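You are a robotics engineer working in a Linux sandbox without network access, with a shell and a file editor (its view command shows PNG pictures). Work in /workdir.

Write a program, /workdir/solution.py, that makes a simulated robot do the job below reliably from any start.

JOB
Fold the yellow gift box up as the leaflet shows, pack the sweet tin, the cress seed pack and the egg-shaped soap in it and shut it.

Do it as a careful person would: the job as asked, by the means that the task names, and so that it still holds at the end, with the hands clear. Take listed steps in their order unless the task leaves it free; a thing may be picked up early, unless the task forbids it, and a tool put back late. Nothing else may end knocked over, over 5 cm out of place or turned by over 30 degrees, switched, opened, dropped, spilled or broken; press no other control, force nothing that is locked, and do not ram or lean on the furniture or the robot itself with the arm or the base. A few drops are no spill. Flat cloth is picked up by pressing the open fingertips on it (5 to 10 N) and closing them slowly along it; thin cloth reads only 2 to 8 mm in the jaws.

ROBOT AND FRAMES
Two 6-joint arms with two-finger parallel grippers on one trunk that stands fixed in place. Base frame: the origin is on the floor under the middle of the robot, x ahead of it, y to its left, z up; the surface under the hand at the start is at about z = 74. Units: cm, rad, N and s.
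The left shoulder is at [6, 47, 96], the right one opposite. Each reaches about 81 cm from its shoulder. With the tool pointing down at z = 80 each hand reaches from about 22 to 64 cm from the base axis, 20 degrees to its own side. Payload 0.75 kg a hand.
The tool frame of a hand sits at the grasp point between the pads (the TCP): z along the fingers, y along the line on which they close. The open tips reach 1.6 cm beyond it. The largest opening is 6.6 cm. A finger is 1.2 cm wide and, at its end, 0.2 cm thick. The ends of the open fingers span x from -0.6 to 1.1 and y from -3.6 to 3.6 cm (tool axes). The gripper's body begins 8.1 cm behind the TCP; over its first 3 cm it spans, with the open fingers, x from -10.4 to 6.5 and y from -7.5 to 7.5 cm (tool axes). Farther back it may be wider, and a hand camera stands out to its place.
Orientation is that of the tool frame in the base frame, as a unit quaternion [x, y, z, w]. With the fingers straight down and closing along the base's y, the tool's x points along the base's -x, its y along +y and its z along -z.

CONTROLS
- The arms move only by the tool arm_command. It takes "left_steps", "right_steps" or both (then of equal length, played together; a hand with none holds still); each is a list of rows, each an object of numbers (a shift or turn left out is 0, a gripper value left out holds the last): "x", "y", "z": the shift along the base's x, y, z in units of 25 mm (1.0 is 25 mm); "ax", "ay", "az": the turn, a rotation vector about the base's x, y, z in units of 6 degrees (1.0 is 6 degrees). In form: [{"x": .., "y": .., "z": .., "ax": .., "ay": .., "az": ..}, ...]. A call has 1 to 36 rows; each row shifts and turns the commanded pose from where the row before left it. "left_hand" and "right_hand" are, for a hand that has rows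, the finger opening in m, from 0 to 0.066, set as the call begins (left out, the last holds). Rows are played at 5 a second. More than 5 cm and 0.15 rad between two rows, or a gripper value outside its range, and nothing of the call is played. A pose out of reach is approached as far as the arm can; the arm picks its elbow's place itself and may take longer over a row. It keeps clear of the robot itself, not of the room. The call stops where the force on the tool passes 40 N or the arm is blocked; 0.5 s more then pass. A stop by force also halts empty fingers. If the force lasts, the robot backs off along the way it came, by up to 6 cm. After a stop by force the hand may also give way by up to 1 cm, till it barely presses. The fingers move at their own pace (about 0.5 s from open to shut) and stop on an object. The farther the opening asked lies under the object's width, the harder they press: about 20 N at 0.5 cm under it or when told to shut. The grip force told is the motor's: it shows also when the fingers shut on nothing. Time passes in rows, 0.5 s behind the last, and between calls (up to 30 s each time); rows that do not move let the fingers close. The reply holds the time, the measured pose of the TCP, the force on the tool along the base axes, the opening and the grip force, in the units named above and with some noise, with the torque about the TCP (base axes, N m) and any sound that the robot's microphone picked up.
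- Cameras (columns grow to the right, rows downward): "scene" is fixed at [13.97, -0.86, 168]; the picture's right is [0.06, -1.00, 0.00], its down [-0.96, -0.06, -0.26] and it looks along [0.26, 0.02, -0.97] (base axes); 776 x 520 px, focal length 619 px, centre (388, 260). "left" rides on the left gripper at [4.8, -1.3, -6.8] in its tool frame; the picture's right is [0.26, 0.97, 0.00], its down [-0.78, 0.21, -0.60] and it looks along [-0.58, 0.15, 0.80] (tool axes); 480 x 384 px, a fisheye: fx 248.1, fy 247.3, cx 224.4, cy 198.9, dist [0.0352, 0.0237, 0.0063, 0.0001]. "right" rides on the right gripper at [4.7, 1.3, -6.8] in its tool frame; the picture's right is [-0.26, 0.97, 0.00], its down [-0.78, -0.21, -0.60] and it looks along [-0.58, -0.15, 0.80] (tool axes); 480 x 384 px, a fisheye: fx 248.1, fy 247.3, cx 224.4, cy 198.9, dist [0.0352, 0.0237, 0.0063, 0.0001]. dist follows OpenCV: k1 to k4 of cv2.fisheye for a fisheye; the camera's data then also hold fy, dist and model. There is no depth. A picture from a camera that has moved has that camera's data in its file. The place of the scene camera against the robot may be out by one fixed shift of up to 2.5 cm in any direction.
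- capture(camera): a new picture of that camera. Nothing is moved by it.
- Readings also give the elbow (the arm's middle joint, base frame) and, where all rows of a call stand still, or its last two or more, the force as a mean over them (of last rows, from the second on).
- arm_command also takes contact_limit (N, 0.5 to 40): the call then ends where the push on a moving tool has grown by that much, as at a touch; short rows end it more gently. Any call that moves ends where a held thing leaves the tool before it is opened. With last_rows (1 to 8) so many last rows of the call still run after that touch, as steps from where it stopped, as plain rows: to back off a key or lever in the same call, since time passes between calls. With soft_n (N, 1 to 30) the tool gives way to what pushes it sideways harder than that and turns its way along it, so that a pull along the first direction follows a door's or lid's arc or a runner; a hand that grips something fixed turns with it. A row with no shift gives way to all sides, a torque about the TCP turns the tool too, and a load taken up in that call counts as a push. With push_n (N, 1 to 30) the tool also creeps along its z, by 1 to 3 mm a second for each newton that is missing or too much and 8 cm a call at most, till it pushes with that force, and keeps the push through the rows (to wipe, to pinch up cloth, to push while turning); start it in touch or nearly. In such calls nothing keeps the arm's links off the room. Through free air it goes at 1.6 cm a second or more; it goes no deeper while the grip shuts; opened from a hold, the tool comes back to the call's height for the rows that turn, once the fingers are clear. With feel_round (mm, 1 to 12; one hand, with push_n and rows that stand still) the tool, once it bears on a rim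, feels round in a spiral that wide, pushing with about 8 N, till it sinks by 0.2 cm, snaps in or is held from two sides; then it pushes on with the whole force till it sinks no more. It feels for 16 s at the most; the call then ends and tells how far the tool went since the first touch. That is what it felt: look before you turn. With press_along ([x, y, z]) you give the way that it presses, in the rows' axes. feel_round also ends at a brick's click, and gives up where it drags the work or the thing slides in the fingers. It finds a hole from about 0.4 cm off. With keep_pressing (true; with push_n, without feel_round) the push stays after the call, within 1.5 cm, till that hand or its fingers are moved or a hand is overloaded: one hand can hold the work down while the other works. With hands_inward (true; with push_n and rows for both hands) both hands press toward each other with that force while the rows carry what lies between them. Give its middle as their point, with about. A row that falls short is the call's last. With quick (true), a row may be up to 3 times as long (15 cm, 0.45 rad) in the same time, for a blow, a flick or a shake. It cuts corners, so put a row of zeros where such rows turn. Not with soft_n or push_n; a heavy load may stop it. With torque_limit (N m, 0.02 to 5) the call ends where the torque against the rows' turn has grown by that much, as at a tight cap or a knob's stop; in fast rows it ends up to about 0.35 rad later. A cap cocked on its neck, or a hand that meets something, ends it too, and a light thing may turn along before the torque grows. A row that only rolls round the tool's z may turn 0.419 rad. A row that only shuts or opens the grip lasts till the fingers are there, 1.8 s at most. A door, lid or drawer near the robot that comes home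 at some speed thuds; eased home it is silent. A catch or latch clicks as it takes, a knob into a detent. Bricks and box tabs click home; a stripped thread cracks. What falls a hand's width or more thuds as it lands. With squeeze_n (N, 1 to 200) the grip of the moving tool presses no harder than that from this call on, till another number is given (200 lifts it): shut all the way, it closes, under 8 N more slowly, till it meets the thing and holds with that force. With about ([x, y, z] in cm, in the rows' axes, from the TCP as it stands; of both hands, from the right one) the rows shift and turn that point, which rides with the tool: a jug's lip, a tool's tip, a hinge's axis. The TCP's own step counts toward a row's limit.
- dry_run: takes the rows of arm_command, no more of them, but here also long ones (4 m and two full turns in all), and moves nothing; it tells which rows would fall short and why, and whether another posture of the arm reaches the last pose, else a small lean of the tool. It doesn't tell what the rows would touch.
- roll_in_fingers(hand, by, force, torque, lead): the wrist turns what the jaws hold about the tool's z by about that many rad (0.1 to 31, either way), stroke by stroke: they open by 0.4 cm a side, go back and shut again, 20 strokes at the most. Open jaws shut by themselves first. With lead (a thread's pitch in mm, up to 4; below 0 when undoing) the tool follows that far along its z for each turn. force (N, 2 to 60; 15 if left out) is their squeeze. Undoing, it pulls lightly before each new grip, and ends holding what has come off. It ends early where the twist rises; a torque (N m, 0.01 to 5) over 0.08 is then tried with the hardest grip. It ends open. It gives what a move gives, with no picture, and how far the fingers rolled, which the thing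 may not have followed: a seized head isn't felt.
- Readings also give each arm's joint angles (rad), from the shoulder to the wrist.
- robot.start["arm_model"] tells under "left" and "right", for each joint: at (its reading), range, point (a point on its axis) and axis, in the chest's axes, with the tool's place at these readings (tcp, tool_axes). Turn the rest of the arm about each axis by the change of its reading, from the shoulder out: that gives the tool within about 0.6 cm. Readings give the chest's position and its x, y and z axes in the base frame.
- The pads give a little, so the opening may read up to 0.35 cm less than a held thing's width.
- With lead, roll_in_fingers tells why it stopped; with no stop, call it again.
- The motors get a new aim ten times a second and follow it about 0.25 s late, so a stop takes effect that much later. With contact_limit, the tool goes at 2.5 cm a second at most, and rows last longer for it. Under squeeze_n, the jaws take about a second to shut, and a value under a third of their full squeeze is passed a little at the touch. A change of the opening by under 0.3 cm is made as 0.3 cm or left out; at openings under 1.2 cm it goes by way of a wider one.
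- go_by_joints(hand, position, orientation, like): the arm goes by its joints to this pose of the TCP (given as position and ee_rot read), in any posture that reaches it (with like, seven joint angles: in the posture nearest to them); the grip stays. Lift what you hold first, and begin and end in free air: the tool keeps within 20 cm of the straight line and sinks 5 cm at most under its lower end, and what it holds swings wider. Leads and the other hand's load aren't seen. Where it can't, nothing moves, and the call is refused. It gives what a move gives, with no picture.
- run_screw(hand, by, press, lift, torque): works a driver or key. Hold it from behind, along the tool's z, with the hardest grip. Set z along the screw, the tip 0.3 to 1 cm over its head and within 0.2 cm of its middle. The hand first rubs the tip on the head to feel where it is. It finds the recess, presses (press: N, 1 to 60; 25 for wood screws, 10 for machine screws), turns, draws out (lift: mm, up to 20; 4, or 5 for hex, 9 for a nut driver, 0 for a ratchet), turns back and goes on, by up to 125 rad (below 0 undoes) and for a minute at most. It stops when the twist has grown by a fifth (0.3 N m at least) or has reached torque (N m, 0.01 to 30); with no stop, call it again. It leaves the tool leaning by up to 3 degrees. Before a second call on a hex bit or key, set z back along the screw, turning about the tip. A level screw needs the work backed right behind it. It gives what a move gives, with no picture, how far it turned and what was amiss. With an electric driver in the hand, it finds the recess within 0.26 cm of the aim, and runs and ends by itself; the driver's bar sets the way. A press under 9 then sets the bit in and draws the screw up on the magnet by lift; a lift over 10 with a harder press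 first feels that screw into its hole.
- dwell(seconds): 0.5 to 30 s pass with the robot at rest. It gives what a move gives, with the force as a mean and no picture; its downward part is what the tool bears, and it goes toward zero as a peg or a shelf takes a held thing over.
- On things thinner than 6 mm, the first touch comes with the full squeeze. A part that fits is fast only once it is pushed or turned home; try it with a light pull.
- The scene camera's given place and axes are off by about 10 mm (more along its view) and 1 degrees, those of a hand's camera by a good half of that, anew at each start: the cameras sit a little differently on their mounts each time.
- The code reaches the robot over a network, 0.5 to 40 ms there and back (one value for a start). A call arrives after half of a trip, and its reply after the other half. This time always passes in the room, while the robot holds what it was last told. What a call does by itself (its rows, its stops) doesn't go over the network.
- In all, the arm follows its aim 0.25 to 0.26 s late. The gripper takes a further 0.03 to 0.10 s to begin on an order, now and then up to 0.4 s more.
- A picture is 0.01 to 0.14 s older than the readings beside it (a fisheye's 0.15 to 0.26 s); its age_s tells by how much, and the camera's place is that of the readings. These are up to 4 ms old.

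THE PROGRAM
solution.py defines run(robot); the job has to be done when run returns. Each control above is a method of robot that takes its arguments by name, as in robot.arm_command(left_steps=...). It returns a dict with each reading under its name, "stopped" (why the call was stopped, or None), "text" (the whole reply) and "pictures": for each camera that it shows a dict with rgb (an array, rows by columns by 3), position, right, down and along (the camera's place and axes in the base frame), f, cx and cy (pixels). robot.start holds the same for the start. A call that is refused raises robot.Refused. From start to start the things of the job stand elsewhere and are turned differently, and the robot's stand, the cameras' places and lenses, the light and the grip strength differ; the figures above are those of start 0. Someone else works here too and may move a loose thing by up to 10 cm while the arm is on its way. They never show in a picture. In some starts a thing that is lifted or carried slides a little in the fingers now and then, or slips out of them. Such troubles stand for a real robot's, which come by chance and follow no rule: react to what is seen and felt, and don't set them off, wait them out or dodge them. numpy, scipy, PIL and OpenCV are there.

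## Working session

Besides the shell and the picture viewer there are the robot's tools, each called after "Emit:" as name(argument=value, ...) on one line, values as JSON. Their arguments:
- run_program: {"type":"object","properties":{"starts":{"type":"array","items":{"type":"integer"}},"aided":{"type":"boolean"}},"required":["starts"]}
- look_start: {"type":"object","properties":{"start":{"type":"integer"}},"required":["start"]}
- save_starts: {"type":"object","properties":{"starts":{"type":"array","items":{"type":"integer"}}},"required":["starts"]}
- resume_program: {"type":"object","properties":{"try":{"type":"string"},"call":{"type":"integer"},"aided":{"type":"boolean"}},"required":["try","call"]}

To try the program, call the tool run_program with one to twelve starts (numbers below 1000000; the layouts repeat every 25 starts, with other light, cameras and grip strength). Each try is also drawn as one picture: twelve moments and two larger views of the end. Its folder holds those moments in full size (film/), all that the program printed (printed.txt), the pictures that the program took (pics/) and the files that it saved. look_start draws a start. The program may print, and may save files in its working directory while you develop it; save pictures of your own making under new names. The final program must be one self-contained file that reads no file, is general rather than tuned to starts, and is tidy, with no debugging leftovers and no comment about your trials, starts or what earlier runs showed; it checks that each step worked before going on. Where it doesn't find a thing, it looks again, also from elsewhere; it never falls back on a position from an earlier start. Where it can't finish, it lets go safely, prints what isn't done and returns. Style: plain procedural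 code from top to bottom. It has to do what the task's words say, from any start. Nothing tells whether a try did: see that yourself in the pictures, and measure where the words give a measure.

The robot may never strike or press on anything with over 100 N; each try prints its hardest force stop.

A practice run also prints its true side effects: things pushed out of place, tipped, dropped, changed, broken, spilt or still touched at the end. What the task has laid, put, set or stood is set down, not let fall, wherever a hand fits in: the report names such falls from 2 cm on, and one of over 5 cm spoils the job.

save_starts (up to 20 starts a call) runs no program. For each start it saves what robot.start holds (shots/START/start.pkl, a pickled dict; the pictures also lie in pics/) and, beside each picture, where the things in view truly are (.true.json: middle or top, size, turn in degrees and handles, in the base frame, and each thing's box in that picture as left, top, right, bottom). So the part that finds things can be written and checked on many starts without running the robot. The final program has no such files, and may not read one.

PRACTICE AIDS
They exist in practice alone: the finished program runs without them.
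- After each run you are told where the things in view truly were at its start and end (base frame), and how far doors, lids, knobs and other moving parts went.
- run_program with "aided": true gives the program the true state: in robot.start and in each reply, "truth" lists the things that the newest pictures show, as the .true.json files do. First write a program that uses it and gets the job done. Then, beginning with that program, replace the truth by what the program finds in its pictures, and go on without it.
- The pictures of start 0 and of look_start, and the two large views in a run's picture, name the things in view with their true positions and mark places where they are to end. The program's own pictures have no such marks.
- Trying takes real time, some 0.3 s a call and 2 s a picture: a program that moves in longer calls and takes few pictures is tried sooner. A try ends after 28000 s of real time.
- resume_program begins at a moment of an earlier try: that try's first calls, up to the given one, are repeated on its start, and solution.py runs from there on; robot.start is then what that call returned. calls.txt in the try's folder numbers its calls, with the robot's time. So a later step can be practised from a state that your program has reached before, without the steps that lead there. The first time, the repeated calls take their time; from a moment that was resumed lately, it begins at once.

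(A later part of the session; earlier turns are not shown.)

```bash
cd /workdir && cat final/a_base.py
```

```text
"""Fold the yellow gift box, pack the tin, the cress and the soap in it and shut it.

Units are cm, N and s; joint angles are in rad, all other angles in degrees.
A pose is a pair (position, rotation matrix). The box frame has its origin on
the table under the middle of the box's floor: u to the right, v toward the
lid, w up. A side is -1 (left) or +1 (right), so it is also the sign of u.
"""
import itertools
import re
from types import SimpleNamespace

import cv2
import numpy as np
from scipy.ndimage import map_coordinates
from scipy.spatial.transform import Rotation

LEFT, SCENE, RIGHT = -1, 0, 1
NAME = {LEFT: "left", SCENE: "scene", RIGHT: "right"}
X, Y, Z = np.eye(3)
DOWN = np.diag([-1.0, 1.0, -1.0])
TABLE = 74.0
OPEN = 6.6
FINGERTIP = np.array([0.3, 0, 1.6])  # in the tool's axes

LINK = SimpleNamespace()  # the robot, its newest reply and the clicks heard
BOX = SimpleNamespace()   # origin, axes and the angle of each crease
ARMS = {}                 # side -> what that arm has been told
ERRORS = {}               # camera -> six joint offsets, then its mount's shift and turn


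def require(condition, trouble):
    if not condition:
        raise RuntimeError(trouble)


# ---------------------------------------------------------------- geometry

def sind(angle):
    return np.sin(np.radians(angle))


def cosd(angle):
    return np.cos(np.radians(angle))


def unit(vector):
    return vector / (np.linalg.norm(vector, axis=-1, keepdims=True) + 1e-12)


def turn(axis, angle):
    x, y, z = axis
    cross = np.array([[0, -z, y], [z, 0, -x], [-y, x, 0]])
    return np.eye(3) + sind(angle) * cross + (1 - cosd(angle)) * cross @ cross


def turn_by(vector):
    return turn(unit(vector), np.linalg.norm(vector))


def turn_between(first, second):
    return np.degrees(Rotation.from_matrix(second @ first.T).as_rotvec())


def heading(vector):
    return np.degrees(np.arctan2(vector[1], vector[0]))


def frame(z, x):
    """Axes with this z, and their x as near to the given one as can be."""
    z = unit(z)
    x = unit(x - z * (x @ z))
    return np.stack([x, np.cross(z, x), z], 1)


def solve(residuals, x, spread, rounds=4):
    """Robust Gauss-Newton fit; each unknown is expected within its spread of zero."""
    for _ in range(rounds):
        r = residuals(x)
        slope = np.stack([residuals(x + d) - r for d in np.diag(spread) * 1e-4], 1) * 1e4
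        weighted = slope.T / (1 + r * r)
        x = x - spread * np.linalg.solve(weighted @ slope + np.eye(len(x)), weighted @ r + x / spread)
    return x


# ---------------------------------------------------------------- the arms

UPPER_ARM, FOREARM, HAND = np.array([5.955, 0, 30]), 30.0, 19.974
SAG = np.array([0, 3, 3, 15, 15, 0]) / 1000         # rad per N m of the arm's own weight
GIVE = np.array([12, 3.5, 3.5, 13, 15, 45]) / 1000  # rad per N m of a push
STICK = np.array([4, 11, 7.5, 2.5, 2, 5]) / 1000    # rad by which friction holds a joint back
HAND_CORNERS = np.array([corner for part in (
    ((-3, 3), (-7.5, 0, 7.5), (-7.5, -10)),         # finger rail
    ((-10.4, -6), (-2.5, 2.5), (-9.5, -14.5)),      # bracket on the back
    ((6.5,), (-3, 3), (-6.6, -10)),                 # hand camera
    ((-3, 3), (-3, 3), (-14, -18, -22)),            # body
) for corner in itertools.product(*part)])


def shoulder(side):
    return np.array([6, -47.0 * side, 96])


def arm_chain(side, joints):
    """The tool's pose, and a point on each joint's axis with that axis."""
    q = np.degrees(joints) * [side, 1, 1, side, 1, side]
    waist = turn(Z, q[0])
    elbow = shoulder(side) + waist @ turn(Y, q[1]) @ UPPER_ARM
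    forearm = waist @ turn(Y, q[1] + q[2] - 90) @ turn(X, q[3])
    wrist = elbow + FOREARM * forearm[:, 0]
    tool = forearm @ turn(Y, q[4] + 90) @ turn(Z, q[5])
    points = [shoulder(side), shoulder(side), elbow, wrist, wrist, wrist]
    axes = [side * Z, waist[:, 1], waist[:, 1], side * forearm[:, 0], forearm[:, 1], side * tool[:, 2]]
    return (wrist + HAND * tool[:, 2], tool), np.array(points), np.array(axes)


def stretch(side, pose):
    """The line from the shoulder to the wrist."""
    return pose[0] - HAND * pose[1][:, 2] - shoulder(side)


def joints_for(side, pose):
    line = stretch(side, pose)
    far, upper, crook = np.linalg.norm(line), np.linalg.norm(UPPER_ARM), np.arctan2(UPPER_ARM[0], UPPER_ARM[2])
    at_shoulder = np.arccos(np.clip((upper**2 + far**2 - FOREARM**2) / (2 * upper * far), -1, 1))
    at_elbow = np.arccos(np.clip((upper**2 + FOREARM**2 - far**2) / (2 * upper * FOREARM), -1, 1))
    lift = np.arccos(line[2] / far) - at_shoulder - crook
    bend = np.pi - at_elbow + crook
    m = (turn(Z, heading(line)) @ turn(Y, np.degrees(lift + bend))).T @ pose[1]
    return np.array([side * np.radians(heading(line)), lift, bend, side * np.arctan2(m[1, 2], m[0, 2]),
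                     np.arccos(np.clip(m[2, 2], -1, 1)), side * np.arctan2(m[2, 1], -m[2, 0])])


def feasible(side, pose):
    """Whether the arm takes this pose with ease, clear of the table and the trunk."""
    q = joints_for(side, pose)
    x, _, z = (pose[0] + HAND_CORNERS @ pose[1].T).T
    return (20 < np.linalg.norm(stretch(side, pose)) < 56.5 and q[1] < 1.15 and 0.33 < q[4] < 2.05
            and abs(q[3]) < 2.6 and abs(q[5]) < 2.85 and z.min() > TABLE + 2.5
            and np.maximum(x - 18, z - 83).min() > 2.5)


def reading(side):
    reply = LINK.reply
    return (np.array(reply[NAME[side] + "_position"], float),
            Rotation.from_quat(reply[NAME[side] + "_ee_rot"]).as_matrix())


def measured(side):
    """Where the tool truly is: its reading, put right by the joint offsets."""
    return arm_chain(side, joints_for(side, reading(side)) + ERRORS[side][:6])[0]


def width(side):
    return LINK.reply[NAME[side] + "_width"]


def command_for(side, joints):
    """The pose to command so that the soft joints come to rest at these readings."""
    arm = ARMS[side]
    (place, tool), points, axes = arm_chain(side, joints)
    root, elbow, wrist, along = points[0], points[2], points[3], tool[:, 2]
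    weight = np.zeros(6)
    for mass, centre, borne_by in (
            (0.79, root + 0.69 * (elbow - root), 2), (0.73, elbow + 0.625 * (wrist - elbow), 3),
            (0.115, wrist + 4.7 * along, 5), (0.59, wrist + 11.13 * along - 2.42 * tool[:, 0], 6)):
        weight[:borne_by] -= 0.0981 * mass * np.cross(axes, centre - points)[:borne_by, 2]
    push = np.cross(axes, place + 1.6 * along - points) @ arm.load / 100
    return arm_chain(side, joints - SAG * weight + GIVE * push + STICK * arm.drift)[0]


def resync(side, stopped):
    """A stop leaves the arm at ease where it is; after a row that fell short, its command is its reading."""
    arm = ARMS[side]
    arm.aim, arm.drift, arm.load = measured(side), np.zeros(6), np.zeros(3)
    arm.command = command_for(side, joints_for(side, reading(side))) if stopped else reading(side)


def row_to(side, pose, load):
    arm = ARMS[side]
    joints = joints_for(side, pose)
    arm.drift = np.clip(arm.drift + (joints - joints_for(side, arm.aim)) / 0.003, -1, 1)
    arm.load = arm.load + np.clip(load - arm.load, -4, 4)
    place, tool = command_for(side, joints - ERRORS[side][:6])
    shift, spin = place - arm.command[0], turn_between(arm.command[1], tool)
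    shift = unit(shift) * min(np.linalg.norm(shift), 4.9)
    spin = unit(spin) * min(np.linalg.norm(spin), 8.5)
    arm.aim, arm.command = pose, (arm.command[0] + shift, turn_by(spin) @ arm.command[1])
    return dict(zip(("x", "y", "z", "ax", "ay", "az"), map(float, (*shift / 2.5, *spin / 6))))


def path_between(side, start, end, step):
    """Poses along a straight line. Wide turns go by the joints instead, without sinking below it."""
    marks = [start, end]
    first, last = joints_for(side, start), joints_for(side, end)
    if np.linalg.norm(turn_between(start[1], end[1])) > 57 or abs(last - first).max() > 2.5:
        heights = np.linspace(start[0][2], end[0][2], 7) - TABLE
        marks[1:1] = [raised(arm_chain(side, joints)[0], height)
                      for joints, height in zip(np.linspace(first, last, 7), heights)][1:-1]
    path = []
    for (a, tool), (b, next_tool) in zip(marks, marks[1:]):
        spin = turn_between(tool, next_tool)
        count = int(max(np.linalg.norm(b - a) / step, np.linalg.norm(spin) / 6.6)) + 1
        path += [(a + (b - a) * t, turn_by(spin * t) @ tool) for t in np.arange(1, count + 1) / count]
    return path


def send(paths, loads, **options):
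    """Play one call. Tells in which row it ended early (0 if it ran through), and what stopped it."""
    for side, path in paths.items():
        options[NAME[side] + "_steps"] = [row_to(side, pose, loads[side]) for pose in path]
    LINK.reply = LINK.robot.arm_command(**options)
    LINK.clicks += LINK.reply["text"].count("click")
    stopped = LINK.reply["stopped"] or ""
    short = re.search(r"(?:stopped in|as the arm can:) rows? (\d+)", LINK.reply["text"])
    if not short and not stopped:
        return 0, stopped
    for side in paths:
        resync(side, stopped)
    for side in {LEFT, RIGHT} - set(paths):
        if stopped:  # the hand at rest has eased off too: put it back
            aim, load = ARMS[side].aim, ARMS[side].load
            resync(side, stopped)
            move(side, aim, load=load)
    return int(short.group(1)) if short else 36, stopped


def move(side, *goals, step=3.0, grip=None, load=None, **options):
    """Take the tool through the goals at step cm a row, ending with the push `load` on what it touches."""
    arm = ARMS[side]
    load = arm.load if load is None else load * np.ones(3)
    path = [pose for start, end in zip((arm.aim, *goals), goals) for pose in path_between(side, start, end, step)]
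    path = path or [arm.aim] * 2
    if grip is not None:
        options[NAME[side] + "_hand"] = min(grip, OPEN) / 100
    stops = knocks = 0
    while path:
        path += path[-1:] * (int(np.ceil(abs(load - arm.load).max() / 4)) - len(path))
        row, stopped = send({side: path[:36]}, {side: load}, **options)
        if not row:
            path = path[36:]
            continue
        if "left the tool" in stopped and arm.carrying:
            arm.carrying = False
            return
        stops, knocks = stops + 1, knocks + (stopped != "" and "left the tool" not in stopped)
        require(stops < 6 and knocks < 3, f"the {NAME[side]} hand can't follow its path")
        path = path[row:] or path[-1:] * (stops < 2)
        path = path and path_between(side, arm.aim, path[0], step) + path[1:]


def travel(side, *goals, **options):
    """A move through free air; where it ends also shows how far the command has crept."""
    move(side, *goals, **options)
    place, tool = ARMS[side].command
    seen = command_for(side, joints_for(side, reading(side)))
    ARMS[side].command = place + (seen[0] - place) / 3, turn_by(turn_between(tool, seen[1]) / 3) @ tool


def wait(seconds):
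    LINK.reply = LINK.robot.dwell(seconds=seconds)


def shifted(pose, shift):
    return pose[0] + shift, pose[1]


def backed(pose, distance):
    return shifted(pose, -distance * pose[1][:, 2])


def raised(pose, height):
    """The same pose, but at least this high above the table."""
    return shifted(pose, Z * max(0, TABLE + height - pose[0][2]))


def rest(side):
    travel(side, raised(ARMS[side].aim, 12), (np.array([28, -40.0 * side, 102]), DOWN), grip=OPEN)
```

```bash
cd /workdir && cat final/c_fold.py
```

```text
# ---------------------------------------------------------------- poses at the box

CARD_WIDTHS = {1: (0.03, 0.24), 2: (0.17, 0.7), 3: (0.3, 1.1)}  # layers -> what the jaws read


def tip(place, tool, across=0):
    """The pose that puts the fingertips' middle, or the point this far across from it, at a place of the box frame."""
    return BOX.origin + BOX.axes @ (place - tool @ (FINGERTIP + across * Y)), BOX.axes @ tool


def finger(tool, opening, toward):
    """How far across the fingertip that lies toward this direction is."""
    return opening / 2 * np.sign(tool[:, 1] @ toward)


def fingertips(side):
    place, tool = measured(side)
    return (place + tool @ FINGERTIP - BOX.origin) @ BOX.axes


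def lag(side):
    return np.linalg.norm(measured(side)[0] - ARMS[side].aim[0])


def lean(side, tilt, back=0, camera=-Y):
    """A tool that leans out to this side and back toward the robot, its camera on the given side."""
    return frame(np.array([-side * sind(tilt) * cosd(back), sind(back), -cosd(tilt) * cosd(back)]), camera)


def from_side(side, tilt):
    """Jaws closing along v, the camera underneath."""
    return lean(side, tilt, camera=side * X)


def from_side_over(side, tilt):
    """Jaws closing along v, the camera on top."""
    return lean(side, tilt, camera=-side * X)


def stand_by(side):
    """Wait beside the box, with the hand's camera on it."""
    place = np.array([max(BOX.origin[0], 30), -side * max(25 - side * BOX.origin[1], 24), TABLE + 16.5])
    travel(side, *[(place, turn(Z, -90) @ from_side(side, 8))] * 3, grip=OPEN)


def pinch(side, layers=1):
    """Shut the jaws; tells whether they hold that much card."""
    move(side, *[ARMS[side].aim] * 3, grip=0, squeeze_n=200)
    least, most = CARD_WIDTHS[layers]
    return least < width(side) < most


def unload(side):
    if ARMS[side].load.any():
        move(side, load=0)


def let_go(side, opening, distance=7):
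    unload(side)
    pose = ARMS[side].aim
    move(side, pose, pose, backed(pose, distance), grip=opening)


def take_along(side, origin, axes):
    """The pose in which this hand has brought the box to a new place."""
    change = axes @ BOX.axes.T
    place, tool = ARMS[side].aim
    goal = origin + change @ (place - BOX.origin), change @ tool
    BOX.origin, BOX.axes = origin, axes
    return goal


def bear_down(side, force):
    """Lower the hand until the box that it holds stands on the table, and keep it pressed there."""
    arm = ARMS[side]
    for _ in range(6):
        before = measured(side)[0][2]
        move(side, shifted(arm.aim, -0.25 * Z), load=-force * Z)
        arm.aim = shifted(arm.aim, (measured(side)[0] - arm.aim[0]) * Z)
        if before - arm.aim[0][2] < 0.15:
            return


def slide_box(holder, x, y, yaw):
    """Slide the held box to where the other hand works best, and hold it down there."""
    move(holder, take_along(holder, np.array([x, y, TABLE]), turn(Z, yaw)), step=1, load=0)
    bear_down(holder, 5)
    stand_by(-holder)
    locate(-holder)


def rock_box(holder, angle, edge):
    """Tip the held box about the line u = holder * edge, so that its other side rises."""
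    pivot, change = BOX.origin + holder * edge * BOX.axes[:, 0], turn(BOX.axes[:, 1], holder * angle)
    move(holder, take_along(holder, pivot + change @ (BOX.origin - pivot), change @ BOX.axes), step=0.6, load=0)


def panel_grip(name, folds, place, slant):
    """A pinch from the right at this place of a panel, slanted within the panel's plane."""
    origin, axes = panel_frames(folds)[name]
    along = np.array([-cosd(slant), -sind(slant), 0])
    return tip(origin + axes @ [*place, 0], axes @ frame(along, np.cross(Z, along)))


# ---------------------------------------------------------------- folding

def press(side, pose, opening, force):
    travel(side, shifted(pose, 6 * Z), shifted(pose, 0.8 * Z), grip=opening)
    move(side, pose, step=0.4)
    move(side, load=-force * Z)


def lift_off(side):
    unload(side)
    move(side, shifted(ARMS[side].aim, 3 * Z))
    stand_by(side)


def drag_blank(origin, yaw):
    """Slide the flat blank with a fingertip on each back ear that is in reach; it takes two to turn it."""
    def on_ear(side, shift, spin):
        place = BOX.origin + shift + turn(Z, spin) @ BOX.axes @ [side * 10, 7.2, 0.35]
        away = (place - shoulder(side)) * [1, 1, 0]
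        tilt = np.interp(np.linalg.norm(away), [46, 64], [3, 30])
        tool = frame(sind(tilt) * unit(away) - cosd(tilt) * Z, -X)
        return place - tool @ FINGERTIP, tool

    hands = [side for side in (LEFT, RIGHT) if feasible(side, on_ear(side, 0, 0))]
    require(hands, "the blank is out of reach")
    for side in hands:
        press(side, on_ear(side, 0, 0), 0, 6)
    shift, spin = origin - BOX.origin, yaw - heading(BOX.axes[:, 0])
    if len(hands) == 1:
        shift, spin = 0.7 * shift, 0
    shares = np.linspace(0, 1, int(min(6 + np.linalg.norm(shift) + abs(spin) / 4, 36)))
    paths = {side: [on_ear(side, share * shift, share * spin) for share in shares] for side in hands}
    send(paths, {side: 3 * unit(path[-1][0] - path[0][0]) - 6 * Z for side, path in paths.items()})
    BOX.origin, BOX.axes = BOX.origin + shift, turn(Z, spin) @ BOX.axes
    for side in hands:
        lift_off(side)


def hold_blank():
    """Draw the blank to the middle, square to the robot, and hold it down with the left hand."""
    goal = np.array([28.5, -6, TABLE])
    stand_by(LEFT)
    stand_by(RIGHT)
    for _ in range(8):
        locate(LEFT, RIGHT)
        if np.linalg.norm(BOX.origin - goal) > 3 or abs(heading(BOX.axes[:, 0]) + 90) > 6:
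            drag_blank(goal, -90)
            continue
        press(LEFT, tip((-4, 7.2, 0.4), from_side(LEFT, 38)), OPEN, 13)
        locate(RIGHT)
        if np.linalg.norm(fingertips(LEFT)[:2] - [-4, 7.2]) < 1:
            return
        lift_off(LEFT)
    require(False, "the blank won't slide into place")


def pry_back_ear(tilt):
    """Press a fingertip against the right back ear's edge and bend the ear up off the table."""
    def at(u, w, opening):
        return tip((u, 7.2, w), tool, finger(tool, opening, X))

    tool = lean(RIGHT, tilt)
    for push in (11, 9, 13):
        travel(RIGHT, at(13.8, 2, OPEN), at(13.42, 0.8, OPEN), grip=OPEN, load=0)
        move(RIGHT, at(13.42, -0.15, OPEN), step=0.4)
        move(RIGHT, at(13.42, -0.15, OPEN), at(12.85, -0.05, 5), grip=5, load=-push * BOX.axes[:, 0])
        move(RIGHT, at(12.8, 0.7, 5), step=0.4)
        if lag(RIGHT) < 0.8:  # the edge still bears the push, so it has risen with the finger
            break
    for u, w in ((12.75, 0.9), (12.7, 1.1), (12.6, 1.3)):
        move(RIGHT, *[at(u, w, 5)] * 3)
    move(RIGHT, at(12.3, 2.1, 5), at(11.4, 3.2, 5), step=0.4)
    move(RIGHT, at(13.5, 3.2, 5), at(14, 4, 5), at(14, 7, 5), step=1.2, load=0)


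def back_ear_grip(wall):
    ear = np.interp(wall, [0, 40, 75, 93], [52, 50, 18, -5])
    return panel_grip("right back ear", {"back": wall, "right back ear": ear}, (10, 7.2), 35)


def grip_back_ear():
    def under(u, w):
        tool = BOX.axes.T @ back_ear_grip(0)[1]
        return tip((u, 7.2, w), tool, finger(tool, 3, -Z))

    for _ in range(8):
        hold_blank()
        for tilt in (4, 7, 3, 10):
            pry_back_ear(tilt)
            BOX.folds["right back ear"] = 15
            stand_by(RIGHT)
            locate(RIGHT)
            travel(RIGHT, under(14, 5), under(14, 1.2), grip=3)
            move(RIGHT, under(13.8, 0.6), under(12, 0.6), step=0.5)
            if lag(RIGHT) < 0.7:
                move(RIGHT, under(10.7, 0.6), step=0.5)
                move(RIGHT, back_ear_grip(0), grip=0)
                if pinch(RIGHT):
                    return
            let_go(RIGHT, 3, 6)
        lift_off(LEFT)
    require(False, "the back ear won't lift off the table")


def raise_back_wall():
    """The right hand turns the wall up by its ear; the left takes it over and holds the box by it."""
    def wall_grip():
        return tip((-6.6, 5.11, 3.3), from_side(LEFT, 62))

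    grip_back_ear()
    unload(LEFT)
    travel(LEFT, tip((-4, 7.2, 3), from_side(LEFT, 38)), tip((-11, 6, 7), from_side(LEFT, 38)),
           backed(wall_grip(), 10), grip=5)
    move(RIGHT, *map(back_ear_grip, np.linspace(0, 93, 16)), step=1)
    bear_down(RIGHT, 2)
    move(LEFT, backed(wall_grip(), 8), wall_grip(), step=1.5)
    require(pinch(LEFT), "the left hand missed the back wall")
    let_go(RIGHT, 3)
    BOX.folds.update({"back": 90, "lid": 0, "right back ear": 3})
    stand_by(RIGHT)
    locate(RIGHT)


def lift_front_wall():
    """Tip the box to get round the right front ear, and turn the wall up by it."""
    def ear_grip(wall, ear=None):
        ear = np.interp(wall, [0, 40, 70, 95], [38, 30, 5, -8]) if ear is None else ear
        return panel_grip("right front ear", {"front": wall, "right front ear": ear}, (10, -7.6), -23)

    for rock in (10, 12, 14):
        slide_box(LEFT, 39, 1, -78)
        rock_box(LEFT, rock, 15)
        travel(RIGHT, shifted(ear_grip(0), BOX.axes @ [7, 0, 4]), shifted(ear_grip(0), BOX.axes @ [4, 0, -0.3]), grip=OPEN)
        move(RIGHT, ear_grip(0), step=1)
        caught = pinch(RIGHT)
        if caught:
            move(RIGHT, *map(ear_grip, np.linspace(0, 100, 17)), step=1)
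            move(RIGHT, ear_grip(100, 0), ear_grip(90, 0), ear_grip(80, 0))
            BOX.folds["front"] = 50
        let_go(RIGHT, 5, 6)
        rock_box(LEFT, -rock, 15)
        bear_down(LEFT, 5)
        stand_by(RIGHT)
        locate(RIGHT)
        if caught:
            return
    require(False, "the front ear can't be gripped")


def crease_front_wall():
    """Push the wall far over, so that it springs back to upright."""
    def pushing(angle):
        v, w = (-5.1 * cosd(angle), 5.1 * sind(angle) - 0.9) if angle < 90 else (-4.2 * cosd(angle), 4.2 * sind(angle))
        lead = np.interp(angle, [40, 90, 125, 150], [-0.6, 0.6, 0.9, 0])
        return tip((2.3, v - 5.11 + lead, w + 0.15), lean(RIGHT, 12, 14, camera=X))

    travel(RIGHT, shifted(pushing(35), 5 * Z), pushing(30), grip=0)
    move(RIGHT, *map(pushing, np.linspace(30, 147, 24)), step=1.5)
    for force in range(6, 31, 3):
        move(RIGHT, *[pushing(152)] * 3, load=-force * Z)
        _, v, w = fingertips(RIGHT)
        angle = heading([-5.11 - v, w - 0.25])
        if angle > 156:
            break
    require(152 < angle < 172, "the front wall didn't fold over")
    wait(4)
    unload(RIGHT)
    move(RIGHT, *map(pushing, np.linspace(140, 50, 8)), shifted(pushing(50), 4 * Z))
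    BOX.folds.update({"front": 88, "left front ear": -15, "right front ear": -15})
    stand_by(RIGHT)


def crease_flap(side, hinge, outward, inward, tool, start, radius, give=0, squeeze_at=0.0, opening=0):
    """Sweep a flap round its hinge, which yields by `give`, then squeeze it against the panel it hangs on.

    Tells whether the jaws felt the folded flap.
    """
    pushing = finger(tool, 6, inward)

    def sweeping(angle):
        ahead = radius * sind(angle) - 0.3 * cosd(angle) + np.interp(angle, [0, 30, 110], [0, give, 0])
        return tip(hinge + (radius * cosd(angle) + 0.3 * sind(angle)) * outward + ahead * inward, tool, pushing)

    travel(side, backed(sweeping(start), 6), sweeping(start), grip=6)
    move(side, *map(sweeping, np.linspace(start, 125, 16)), step=1)
    move(side, tip(hinge - 1.9 * outward + 0.11 * inward + squeeze_at, tool), step=0.6)
    move(side, *[ARMS[side].aim] * 3, grip=opening)
    least, most = CARD_WIDTHS[2]
    caught = least < width(side) < most + opening and LINK.reply[NAME[side] + "_finger_force"] > 0.3
    let_go(side, OPEN)
    return caught


def fold_ear(side, wall):
    name = f"{NAME[side]} {wall} ear"
    for _ in range(3):
        if wall == "back":
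            caught = crease_flap(side, (side * 8.34, 5.11, 3.2), side * X, -Y, from_side(side, 64), -8, 3.6)
        else:
            caught = crease_flap(side, (side * 8.34, -5.11, 1.4), side * X, Y, from_side(side, 50), -48, 4.0,
                                 squeeze_at=0.4 * Z)
        if caught:
            BOX.folds[name] = 93
        stand_by(side)
        locate(side)
        if caught:
            return
    require(False, f"the {name} won't fold in")


def raise_side_wall(side):
    """Tip the box, slip the fingers under the flat side and swing it upright."""
    rock, edge = (7, 15) if side == RIGHT else (9, 8.7)
    tool = lean(side, 49)

    def under(angle, opening):
        place = (side * (7.71 + 10.65 * cosd(angle)), -0.3, 10.65 * sind(angle) - 2.05)
        return tip(place, tool, finger(tool, opening, Z))

    way_in = [tip((side * u, -0.3, w), tool) for u, w in ((23, 7), (21, 1.3), (17.9, 1.3))]
    rock_box(-side, rock, edge)
    travel(side, *way_in[:2], grip=0)
    move(side, way_in[2], step=1)
    rock_box(-side, -rock, edge)
    move(-side, load=-15 * Z)
    move(side, *[under(angle, 0) for angle in (19, 26, 33)])
    move(side, *[under(angle, 5) for angle in (47, 47, 54, 61)], grip=5)
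    move(side, *[on_lining(side, angle, 20, lean(side, tilt), 5)
                 for angle, tilt in ((60, 45), (70, 37), (80, 28), (90, 20))], step=1.5)


def on_lining(side, wall, bend, tool, opening, lead=0):
    """The inner fingertip on the lining, with the rim's two creases bent by this much in all."""
    own = NAME[side] + " "
    rim = min(0.7 * bend, 90)
    origin, axes = panel_frames({own + "wall": wall, own + "rim": rim, own + "lining": bend - rim})[own + "lining"]
    place = origin + axes @ [side * np.interp(bend, [20, 100, 180], [17.15, 18.05, 17.85]), -0.3, -0.1]
    return tip(place - side * lead * X, tool, finger(tool, opening, Z - side * X))


def roll_side_wall(side):
    """Roll the lining down over the ears."""
    move(side, *[on_lining(side, 90, bend, lean(side, np.interp(bend, [20, 50], [20, 12]), min(31, 0.8 * (bend - 20))), 5, 0.5)
                 for bend in np.linspace(20, 100, 13)], step=1.5)
    for bend, tilt in ((115, 8), (132, 4), (148, 0), (162, 0)):
        opening = 3.7 * sind(bend) + 0.6
        move(side, on_lining(side, 90, bend, lean(side, tilt, 31), opening), grip=opening, step=1)


def lock_side_wall(side):
    """Pinch wall and lining and tilt the jaws inward, stroke by stroke: that works the tab down into the floor."""
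    def astride(tilt):
        return tip(place, lean(side, tilt, 31))

    clicks, place = LINK.clicks, (side * 8.2, -0.3, 2.3)
    for _ in range(6):
        move(side, *[astride(0)] * 3, grip=0)
        jammed = width(side) > 0.65  # the tab stands on the floor, short of its slot; tilting outward lifts it
        for tilt in (7, 14, 7, 0) * jammed + (-4, -8, -11):
            move(side, *[astride(tilt)] * 2, load=-8 * Z)
        unload(side)
        move(side, grip=1.3)
        place = (side * 8.2, 0.4, 2.6)
        move(side, astride(0), step=0.5)
        if LINK.clicks > clicks:
            break
    require(LINK.clicks > clicks, f"the {NAME[side]} wall's tab didn't click home")
    for part in ("wall", "rim", "lining", "front ear", "back ear"):
        BOX.folds[f"{NAME[side]} {part}"] = 90
        BOX.locked.add(f"{NAME[side]} {part}")
    move(side, astride(0), tip((side * 8.4, -2.3, 7), lean(side, 4, 31)), grip=3)
    stand_by(side)


def side_wall_grip(side):
    """A pinch on this wall that leans as far from the lid as the trunk allows, or None."""
    tools = lean(side, 0, 35), lean(side, 0, 26), lean(side, 0, 6, camera=Y)
    grips = (tip((side * 8.3, -2.7, 3.4), tool) for tool in tools)
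    return next((grip for grip in grips if feasible(side, grip)), None)


def hold_side_wall(side):
    for _ in range(3):
        locate(side)
        grip = side_wall_grip(side)
        require(grip, "the box is out of reach")
        above = shifted(backed(grip, 1.5), 3 * Z)
        travel(side, shifted(backed(above, 3), side * 9 * BOX.axes[:, 0]), grip=3.5)
        travel(side, above, step=2)
        move(side, grip, step=1)
        if lag(side) < 0.9 and pinch(side, 3):
            return
        let_go(side, 3.5)
        stand_by(side)
    require(False, f"the {NAME[side]} wall can't be gripped")


def fold_right_side():
    locate(RIGHT)
    fold_ear(RIGHT, "back")
    fold_ear(RIGHT, "front")
    slide_box(LEFT, 38, 0, -85)
    raise_side_wall(RIGHT)
    roll_side_wall(RIGHT)
    lock_side_wall(RIGHT)


def fold_left_side():
    hold_side_wall(RIGHT)
    let_go(LEFT, 5, 10)
    stand_by(LEFT)
    locate(LEFT)
    slide_box(RIGHT, 38, 1, -92)
    fold_ear(LEFT, "back")
    slide_box(RIGHT, 39, -1, -102)
    fold_ear(LEFT, "front")
    slide_box(RIGHT, 38, -3, -95)
    raise_side_wall(LEFT)
    roll_side_wall(LEFT)
    lock_side_wall(LEFT)
    let_go(RIGHT, 3)
    stand_by(RIGHT)
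    BOX.folds.update(front=89, back=90)
    BOX.locked.update(("front", "back"))
```

```bash
cd /workdir && cat final/d_pack.py final/z_run.py final/dev.py final/x2.py
```

```text
# ---------------------------------------------------------------- the three things

def thing_grip(place, yaw, slope):
    """Level jaws round a thing on the table, closing along the heading yaw, the tool sloping across that."""
    tool = turn(Z, yaw - 90) @ turn(Y, -slope) @ DOWN
    return np.array([*place[:2], TABLE + 0.6]) - tool @ [0.3, 0, 1.4], tool


def plan_carry(side, name, goal, goal_yaws, slopes, most_askew):
    """The easiest row of poses from a grip on the thing to the goal, or None."""
    x, y, facing = PLACES[name]
    across, along = THINGS[name]
    others = [place[:2] for other, place in PLACES.items() if other != name]
    options = []
    for skew, slope in itertools.product(range(0, 360, 10), slopes):
        yaw, askew = facing + skew, abs((skew + 90) % 180 - 90) * (along > across)
        over_corners = name == "cress seed pack" and 20 < askew < 80
        if askew <= most_askew and not over_corners and feasible(side, thing_grip((x, y), yaw, slope)):
            fingers = [[x, y] + way * 3.8 * turn(Z, yaw)[:2, 0] for way in (1, -1)]
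            crowded = sum(max(0, 4.5 - np.linalg.norm(place - other)) for place in fingers for other in others)
            options += [(2 * askew + 100 * crowded + 0.1 * abs(swing) + 15 * slopes.index(slope), yaw, swing, slope)
                        for goal_yaw in goal_yaws for swing in (goal_yaw - yaw) % 360 - np.array([0, 360])]
    for _, yaw, swing, slope in sorted(options):
        poses = [thing_grip(step[:2], step[2], slope) for step in np.linspace([x, y, yaw], [*goal[:2], yaw + swing], 13)]
        if all(feasible(side, pose) for pose in poses[::-1]):
            return poses
    return None


def pick_up(side, name, plan):
    """Grip the thing, after a last look from close by. Returns the poses to carry it along, or None."""
    for _ in range(3):
        poses, expected = plan(), PLACES[name]
        if not poses:
            return None
        hover = backed(poses[0], 7)
        travel(side, raised(ARMS[side].aim, 9), raised(hover, 11), hover, hover, hover, grip=OPEN, squeeze_n=200)
        if not any(spot_thing(look(camera), name) for camera in (side, SCENE)):
            return None
        if np.linalg.norm(PLACES[name][:2] - expected[:2]) < 1.5:
            break
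    poses = plan()
    if not poses:
        return None
    travel(side, backed(poses[0], 6))
    move(side, shifted(poses[0], 2.5 * Z), poses[0], step=1.2)
    if measured(side)[0][2] < poses[0][0][2] + 0.6:
        move(side, *[poses[0]] * 6, grip=0, squeeze_n=15)
        if THINGS[name][0] - 0.6 < width(side) < THINGS[name][1] + 0.4:
            ARMS[side].carrying = True
            return poses
    move(side, poses[0], poses[0], shifted(poses[0], 6 * Z), grip=OPEN)
    return None


def carry(side, *goals, **options):
    """Move with a thing in the jaws; tells whether it is still there."""
    if ARMS[side].carrying:
        move(side, *goals, **options)
    ARMS[side].carrying &= width(side) > 2.5
    return ARMS[side].carrying


def shift_plan(side, name, goal):
    return plan_carry(side, name, goal, range(0, 360, 15), (30, 40, 15, -30, 48), 90)


def hand_over_place(name):
    """A place within both hands' reach that is neither on the box's floor nor near another thing."""
    places = [np.array([x, y, TABLE]) for x in range(33, 54) for y in range(-10, 11)]
    free = [place for place in places if (abs((place - BOX.origin) @ BOX.axes) > [12, 8.5, 1]).any()
            and all(np.linalg.norm(place[:2] - PLACES[other][:2]) > 9 for other in PLACES if other != name)]
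    return min(free, key=lambda place: max(np.linalg.norm(place - shoulder(side)) for side in (LEFT, RIGHT)))


def set_aside(name):
    """Put a thing out of the way on the right, where the right hand can fetch it for packing."""
    spots = [np.array([x, y]) for y in (-46, -56) for x in (36, 45, 54)]
    for _ in range(8):
        find_thing(name)
        free = [spot for spot in spots
                if all(np.linalg.norm(spot - PLACES[other][:2]) > 7.5 for other in PLACES if other != name)]
        if min(np.linalg.norm(spot - PLACES[name][:2]) for spot in free) < 3:
            return
        side, goal = (RIGHT, free[0]) if shift_plan(RIGHT, name, free[0]) else (LEFT, hand_over_place(name))
        poses = pick_up(side, name, lambda: shift_plan(side, name, goal))
        if poses and carry(side, *[shifted(pose, 2.8 * Z) for pose in poses], step=2.5):
            down = shifted(poses[-1], 0.3 * Z)
            if carry(side, down, step=1):
                ARMS[side].carrying = False
                move(side, down, down, shifted(down, 5 * Z), grip=OPEN)
        rest(side)
    require(False, f"the {name} can't be set aside")


def in_box(name):
    u, v, _ = ([*PLACES[name][:2], TABLE] - BOX.origin) @ BOX.axes
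    return abs(u) < 7 and abs(v) < 4


def centre_box():
    """Find the open box and, if it has been moved, slide it back to where the hands work on it."""
    goal, axes = np.array([37.5, -2.5, TABLE]), turn(Z, -96)
    locate(LEFT)
    if np.linalg.norm(BOX.origin - goal) < 3.5 and np.linalg.norm(turn_between(BOX.axes, axes)) < 12:
        return
    side = LEFT if side_wall_grip(LEFT) else RIGHT
    if not ARMS[side].carrying:
        hold_side_wall(side)
        move(side, take_along(side, goal, axes), step=1)
        let_go(side, 3)
        stand_by(side)
        locate(LEFT)


def pack(name, u, v, back, tilt):
    """Set a thing down on the box's floor at (u, v), the hand leaning clear of the lid and the side wall."""
    def plan():
        return plan_carry(RIGHT, name, tip((26, 5, 0), level)[0], [heading(BOX.axes[:, 0]) - 25], (-back,), 10)

    level = lean(RIGHT, 0, back, camera=Y)
    tool = turn(Y, -tilt) @ level
    for _ in range(6):
        centre_box()
        find_thing(name)
        if in_box(name):
            return
        if not plan():
            set_aside(name)
        poses = pick_up(RIGHT, name, plan)
        if poses and carry(RIGHT, *[shifted(pose, 2.8 * Z) for pose in poses], step=2.5):
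            centre_box()
            down = tip((u, v, 0.72 + abs(sind(tilt)) * THINGS[name][0] / 2), tool)
            if (carry(RIGHT, tip((16, v - 3, 7.0), level), raised(backed(down, 5), 9), step=2.5)
                    and carry(RIGHT, backed(down, 2), down, step=1)):
                ARMS[RIGHT].carrying = False
                move(RIGHT, down, down, backed(down, 8), grip=width(RIGHT) + 0.7, step=1, squeeze_n=200)
        move(RIGHT, raised(ARMS[RIGHT].aim, 9), tip((20, -1, 9), level))
        stand_by(RIGHT)
    require(False, f"the {name} can't be packed")


# ---------------------------------------------------------------- the lid

LID_HINGE = np.array([0, 5.11, 5.28])
LID_LENGTH = 9.97


def up_lid(angle):
    """The way from hinge to tip of a lid that is turned by this angle from upright."""
    return cosd(angle) * Z - sind(angle) * Y


def fold_wing(side, height, give):
    name, tool = NAME[side] + " wing", from_side_over(side, 65)
    for _ in range(3):
        lid = locate(side)["lid"]
        caught = crease_flap(side, LID_HINGE + side * 7.79 * X + height * up_lid(lid), side * X, -Y, tool, -15, 3.4, give)
        stand_by(side)
        if caught:
            BOX.folds[name] = 92
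            return
    require(False, f"the lid's {name} won't fold in")


def fold_lid_flaps():
    """The tuck flap is creased short of square, so that it springs against the front wall and keeps the lid shut."""
    for _ in range(3):
        centre_box()
        grip = tip((-6.3, 5.11, 11.3), from_side_over(LEFT, 65))
        travel(LEFT, backed(grip, 11), grip=5)
        move(LEFT, grip, step=2)
        if pinch(LEFT):
            break
        let_go(LEFT, 5, 12)
        stand_by(LEFT)
    require(width(LEFT) < 1, "the lid can't be gripped")
    locate(RIGHT)
    tool = from_side(RIGHT, 20)
    travel(RIGHT, tip((20, 5, 24), tool))
    creased = any(crease_flap(RIGHT, LID_HINGE + [1, 0, LID_LENGTH], Z, -Y, tool, -15, 3.6, opening=1.5) for _ in range(3))
    require(creased, "the tuck flap won't fold in")
    BOX.folds["tuck"] = 77
    travel(RIGHT, tip((20, 5, 21), tool))
    stand_by(RIGHT)
    fold_wing(RIGHT, 6.2, 0)
    hold_side_wall(RIGHT)
    let_go(LEFT, 5, 10)
    stand_by(LEFT)
    fold_wing(LEFT, 3.8, 1.2)


def on_lid(angle, opening, back):
    """The left hand's rear fingertip on the outside of the lid, the tool leaning back by this angle."""
    tool = turn(X, back) @ from_side(LEFT, 14)
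    return tip(LID_HINGE - 0.5 * X + 7.77 * up_lid(angle) + 0.12 * up_lid(angle - 90), tool, finger(tool, opening, Y))


def span(tuck):
    """The opening that holds lid and tuck flap as a V, with the flap folded by this angle."""
    return 4.4 * cosd(tuck / 2) + 0.15


def vee(angle, tuck):
    return on_lid(angle, span(tuck), max(-12, tuck / 2 - 90 + angle))


def grip_lid(angle):
    """Sweep the tuck flap down with the left hand's front finger, until it lies between the jaws with the lid."""
    def sweeping(tuck):
        corner = LID_HINGE - 0.5 * X + LID_LENGTH * up_lid(angle)
        return tip(corner + 3.6 * up_lid(angle + tuck) + 0.3 * up_lid(angle + tuck - 90), tool, finger(tool, 6, -Y))

    tool = turn(X, angle / 2) @ from_side(LEFT, 14)
    travel(LEFT, tip((-16, 3, 22), from_side(LEFT, 20)), backed(sweeping(50), 4), sweeping(50), grip=6)
    move(LEFT, *map(sweeping, np.linspace(50, 125, 7)), step=1)
    move(LEFT, vee(angle, 138), step=0.6)
    move(LEFT, grip=span(138))


def lower_lid(start):
    """Turn the lid down until the tuck flap is behind the front wall, let the flap out and press the lid home."""
    move(LEFT, *[vee(angle, 138) for angle in np.linspace(start, 72, 8)], step=1)
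    for tuck in (122, 108, 95):
        move(LEFT, vee(72, tuck), grip=span(tuck), step=1)
    move(LEFT, on_lid(74, 4, 10), grip=4)
    move(LEFT, on_lid(82, 4, 0), on_lid(90, 4, 0), step=0.6)
    move(LEFT, *[on_lid(90, 4, 0)] * 4, load=-8 * Z)
    lift_off(LEFT)


def shut_lid():
    slide_box(RIGHT, 38, 7, -95)
    BOX.folds["lid"] = locate(LEFT)["lid"]
    grip_lid(BOX.folds["lid"])
    let_go(RIGHT, 3, 6)
    move(RIGHT, tip((20, -7, 10), lean(RIGHT, 0, 35)))
    stand_by(RIGHT)
    for _ in range(3):
        lower_lid(BOX.folds["lid"])
        wait(5)
        see_lid()
        if BOX.folds["lid"] > 78:
            return
        grip_lid(BOX.folds["lid"])
    require(False, "the lid won't stay shut")


def begin(robot):
    LINK.robot, LINK.reply, LINK.clicks = robot, robot.start, 0
    BOX.origin, BOX.axes, BOX.folds, BOX.locked = np.array([35, 0, TABLE]), np.eye(3), {}, set()
    PLACES.clear()
    for camera in NAME:
        ERRORS[camera] = np.zeros(12)
    for side in (LEFT, RIGHT):
        ARMS[side] = SimpleNamespace(carrying=False)
        resync(side, False)
        ARMS[side].command = reading(side)[0] + 0.9 * Z, DOWN


def prepare():
    rest(LEFT)
    rest(RIGHT)
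    calibrate()


def clear_table():
    for name in THINGS:
        find_thing(name)
    for name in sorted(THINGS, key=lambda name: PLACES[name][1]):
        set_aside(name)


def pack_all():
    pack("sweet tin", 0.2, 2.2, 26, 0)
    pack("cress seed pack", -4.4, -1, 13, -15)
    pack("soap", 4.3, -1, 13, 15)


def withdraw(side):
    """Set down what the hand carries, let go and move clear."""
    arm = ARMS[side]
    while arm.carrying and arm.aim[0][2] > TABLE + 2.3 and lag(side) < 0.8:
        move(side, shifted(arm.aim, -0.5 * Z))
    arm.carrying = False
    let_go(side, width(side) + 2.5, 8)
    rest(side)


def run(robot):
    steps = [("finding the blank", prepare), ("making room on the table", clear_table),
             ("raising the back wall", raise_back_wall), ("raising the front wall", lift_front_wall),
             ("creasing the front wall", crease_front_wall), ("folding the right side", fold_right_side),
             ("folding the left side", fold_left_side), ("packing the three things", pack_all),
             ("folding the lid's flaps", fold_lid_flaps), ("shutting the lid", shut_lid)]
    begin(robot)
    try:
        while steps:
            steps[0][1]()
            steps.pop(0)
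    except (RuntimeError, robot.Refused) as trouble:
        print(f"Stopped: {trouble}. Not done: {', '.join(task for task, _ in steps)}.")
    for side in (LEFT, RIGHT):
        try:
            withdraw(side)
        except (RuntimeError, robot.Refused) as trouble:
            print(f"The {NAME[side]} hand isn't back at rest: {trouble}.")


# ======== DEV HARNESS
import pickle, traceback, time
np.set_printoptions(precision=2,suppress=True,linewidth=200)
DEV=SimpleNamespace(n=0,log=[],truth={},A={},marks={},out=[],fits=[])
RESUME=None
def slim(r): return {k:v for k,v in r.items() if k not in('pictures','truth')}
def say(*a): DEV.out.append(' '.join(str(x) for x in (DEV.n,*a)))
class Spy:
    def __init__(s,robot): s.r=robot; s.start=robot.start; s.Refused=robot.Refused
    def __getattr__(s,name):
        def call(**k):
            DEV.n+=1; r=getattr(s.r,name)(**k)
            e=dict(n=DEV.n,who=next((f'{f.name}' for f in traceback.extract_stack()[-2::-1] if f.name not in('send','move','travel','carry','unload','let_go','pinch','<genexpr>')),''),call=name,reply=slim({**LINK.reply,**r}),state=pickle.dumps((BOX,ARMS,ERRORS)))
            if name=='capture':
                p=dict(r['pictures'][k['camera']]); p['rgb']=cv2.imencode('.png',p['rgb'])[1]; e.update(cam=k['camera'],pic=p)
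                DEV.truth.update({t['name']:t for t in r.get('truth',[])}); e['truth']=dict(DEV.truth)
            else:
                extra=[l for l in r['text'].split('\n') if l and not l.startswith(('stops so','time','left_','right_','left joints','right joints','chest'))]
                if extra: say('  >>',extra)
            DEV.log.append(e); return r
        return call
def mark(name):
    DEV.marks[name]=(DEV.n,pickle.dumps((DEV.n,vars(BOX),ARMS,ERRORS,slim(LINK.reply),LINK.clicks,globals().get('PLACES')))); say('== mark',name,'t',LINK.reply['time'])
def run(robot):
    begin(Spy(robot))
    if RESUME:
        DEV.n,b,a,e,LINK.reply,LINK.clicks,pl=pickle.loads(RESUME); vars(BOX).update(b); ARMS.update(a); ERRORS.update(e)
        if pl: PLACES.update(pl)
    try: main()
    except Exception as e: say(traceback.format_exc()); print('FAILED',DEV.n,repr(e)[:150])
    finally:
        pickle.dump(DEV.log,open('log.pkl','wb')); pickle.dump(DEV.marks,open('marks.pkl','wb')); open('out.txt','w').write('\n'.join(DEV.out)+'\n')
SHORT={'front wall':'F','back wall':'B','lid':'lid','tuck flap':'tuck'}
def angles(): return {SHORT.get(n[16:]) or ''.join(w[0] for w in n[16:].split()):t['now'] for n,t in sorted(DEV.truth.items()) if 'now' in t}
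def changed():
    A=angles(); s=' '.join(f'{k}={v:.0f}' for k,v in A.items() if abs(v-DEV.A.get(k,0))>2); DEV.A.update({k:v for k,v in A.items() if abs(v-DEV.A.get(k,0))>2}); return s
def caller(): return '<'.join(f.name for f in traceback.extract_stack()[-3:-5:-1] if f.name not in('main','<genexpr>'))
_loc,_pinch,_spot,_fb=locate,pinch,spot_thing,fit_box
def fit_box(*a): r=_fb(*a); DEV.fits.append(int(r[0])); return r
def locate(*h):
    DEV.fits=[]; o,y=BOX.origin,heading(BOX.axes[:,0]); r=_loc(*h); b=DEV.truth.get('yellow gift box'); y2=heading(BOX.axes[:,0])
    say(caller(),DEV.fits,'at',BOX.origin[:2].round(1),round(y2),'moved',np.r_[(BOX.origin-o)[:2],y2-y].round(1),*(('ERR',np.r_[BOX.origin[:2]-b['centre'][:2],y2-b['yaw']].round(1),'tilt',b['tilt'],changed(),'seenF%.0f'%r['front'] if 'front' in r and 'front' not in BOX.locked else '') if b else ())); return r
def pinch(side,layers=1): r=_pinch(side,layers); say('pinch',caller(),width(side)); return r
def spot_thing(v,name):
    r=_spot(v,name); t=DEV.truth.get('egg-shaped soap' if name=='soap' else name)
    if r: say('spot',name[:5],NAME[v.camera],PLACES[name].round(1),*(('ERR',(PLACES[name][:2]-t['centre'][:2]).round(1)) if t else ()))
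    elif 'pick_up' in caller(): say('no spot',name)
    return r
_lg=let_go
def let_go(side,*a):
    if 'crease_flap' in caller(): say('squeezed',width(side))
    _lg(side,*a)
_bd=bear_down
def bear_down(side,f): a=fingertips(side); n=DEV.n; _bd(side,f); say('bear',caller(),DEV.n-n,a,fingertips(side))
_un=unload
def unload(side):
    if 'crease_front' in caller(): p=fingertips(side); say('overfold',ARMS[side].load[2],round(heading([-5.11-p[1],p[2]-.25])))
    _un(side)
_sl=see_lid
def see_lid(*h): DEV.fits=[]; _sl(*h); say('see_lid',max(DEV.fits),round(BOX.folds['lid']),changed())
_lag=lag
def lag(side):
    r=_lag(side)
    if 'back_ear' in caller(): say('lag',caller()[:4],round(r,1))
    return r
STAGES=['prepare','clear_table','raise_back_wall','lift_front_wall','crease_front_wall','fold_right_side','fold_left_side','pack_all','fold_lid_flaps','shut_lid']
def main():
    try:
        for s in STAGES[STAGES.index(DEV.skip)+1 if RESUME else 0:]: globals()[s](); mark(s)
        for side in (LEFT,RIGHT): withdraw(side)
    finally:
        for c in NAME: look(c)
        say('END',changed(),'widths',width(LEFT),width(RIGHT))
```

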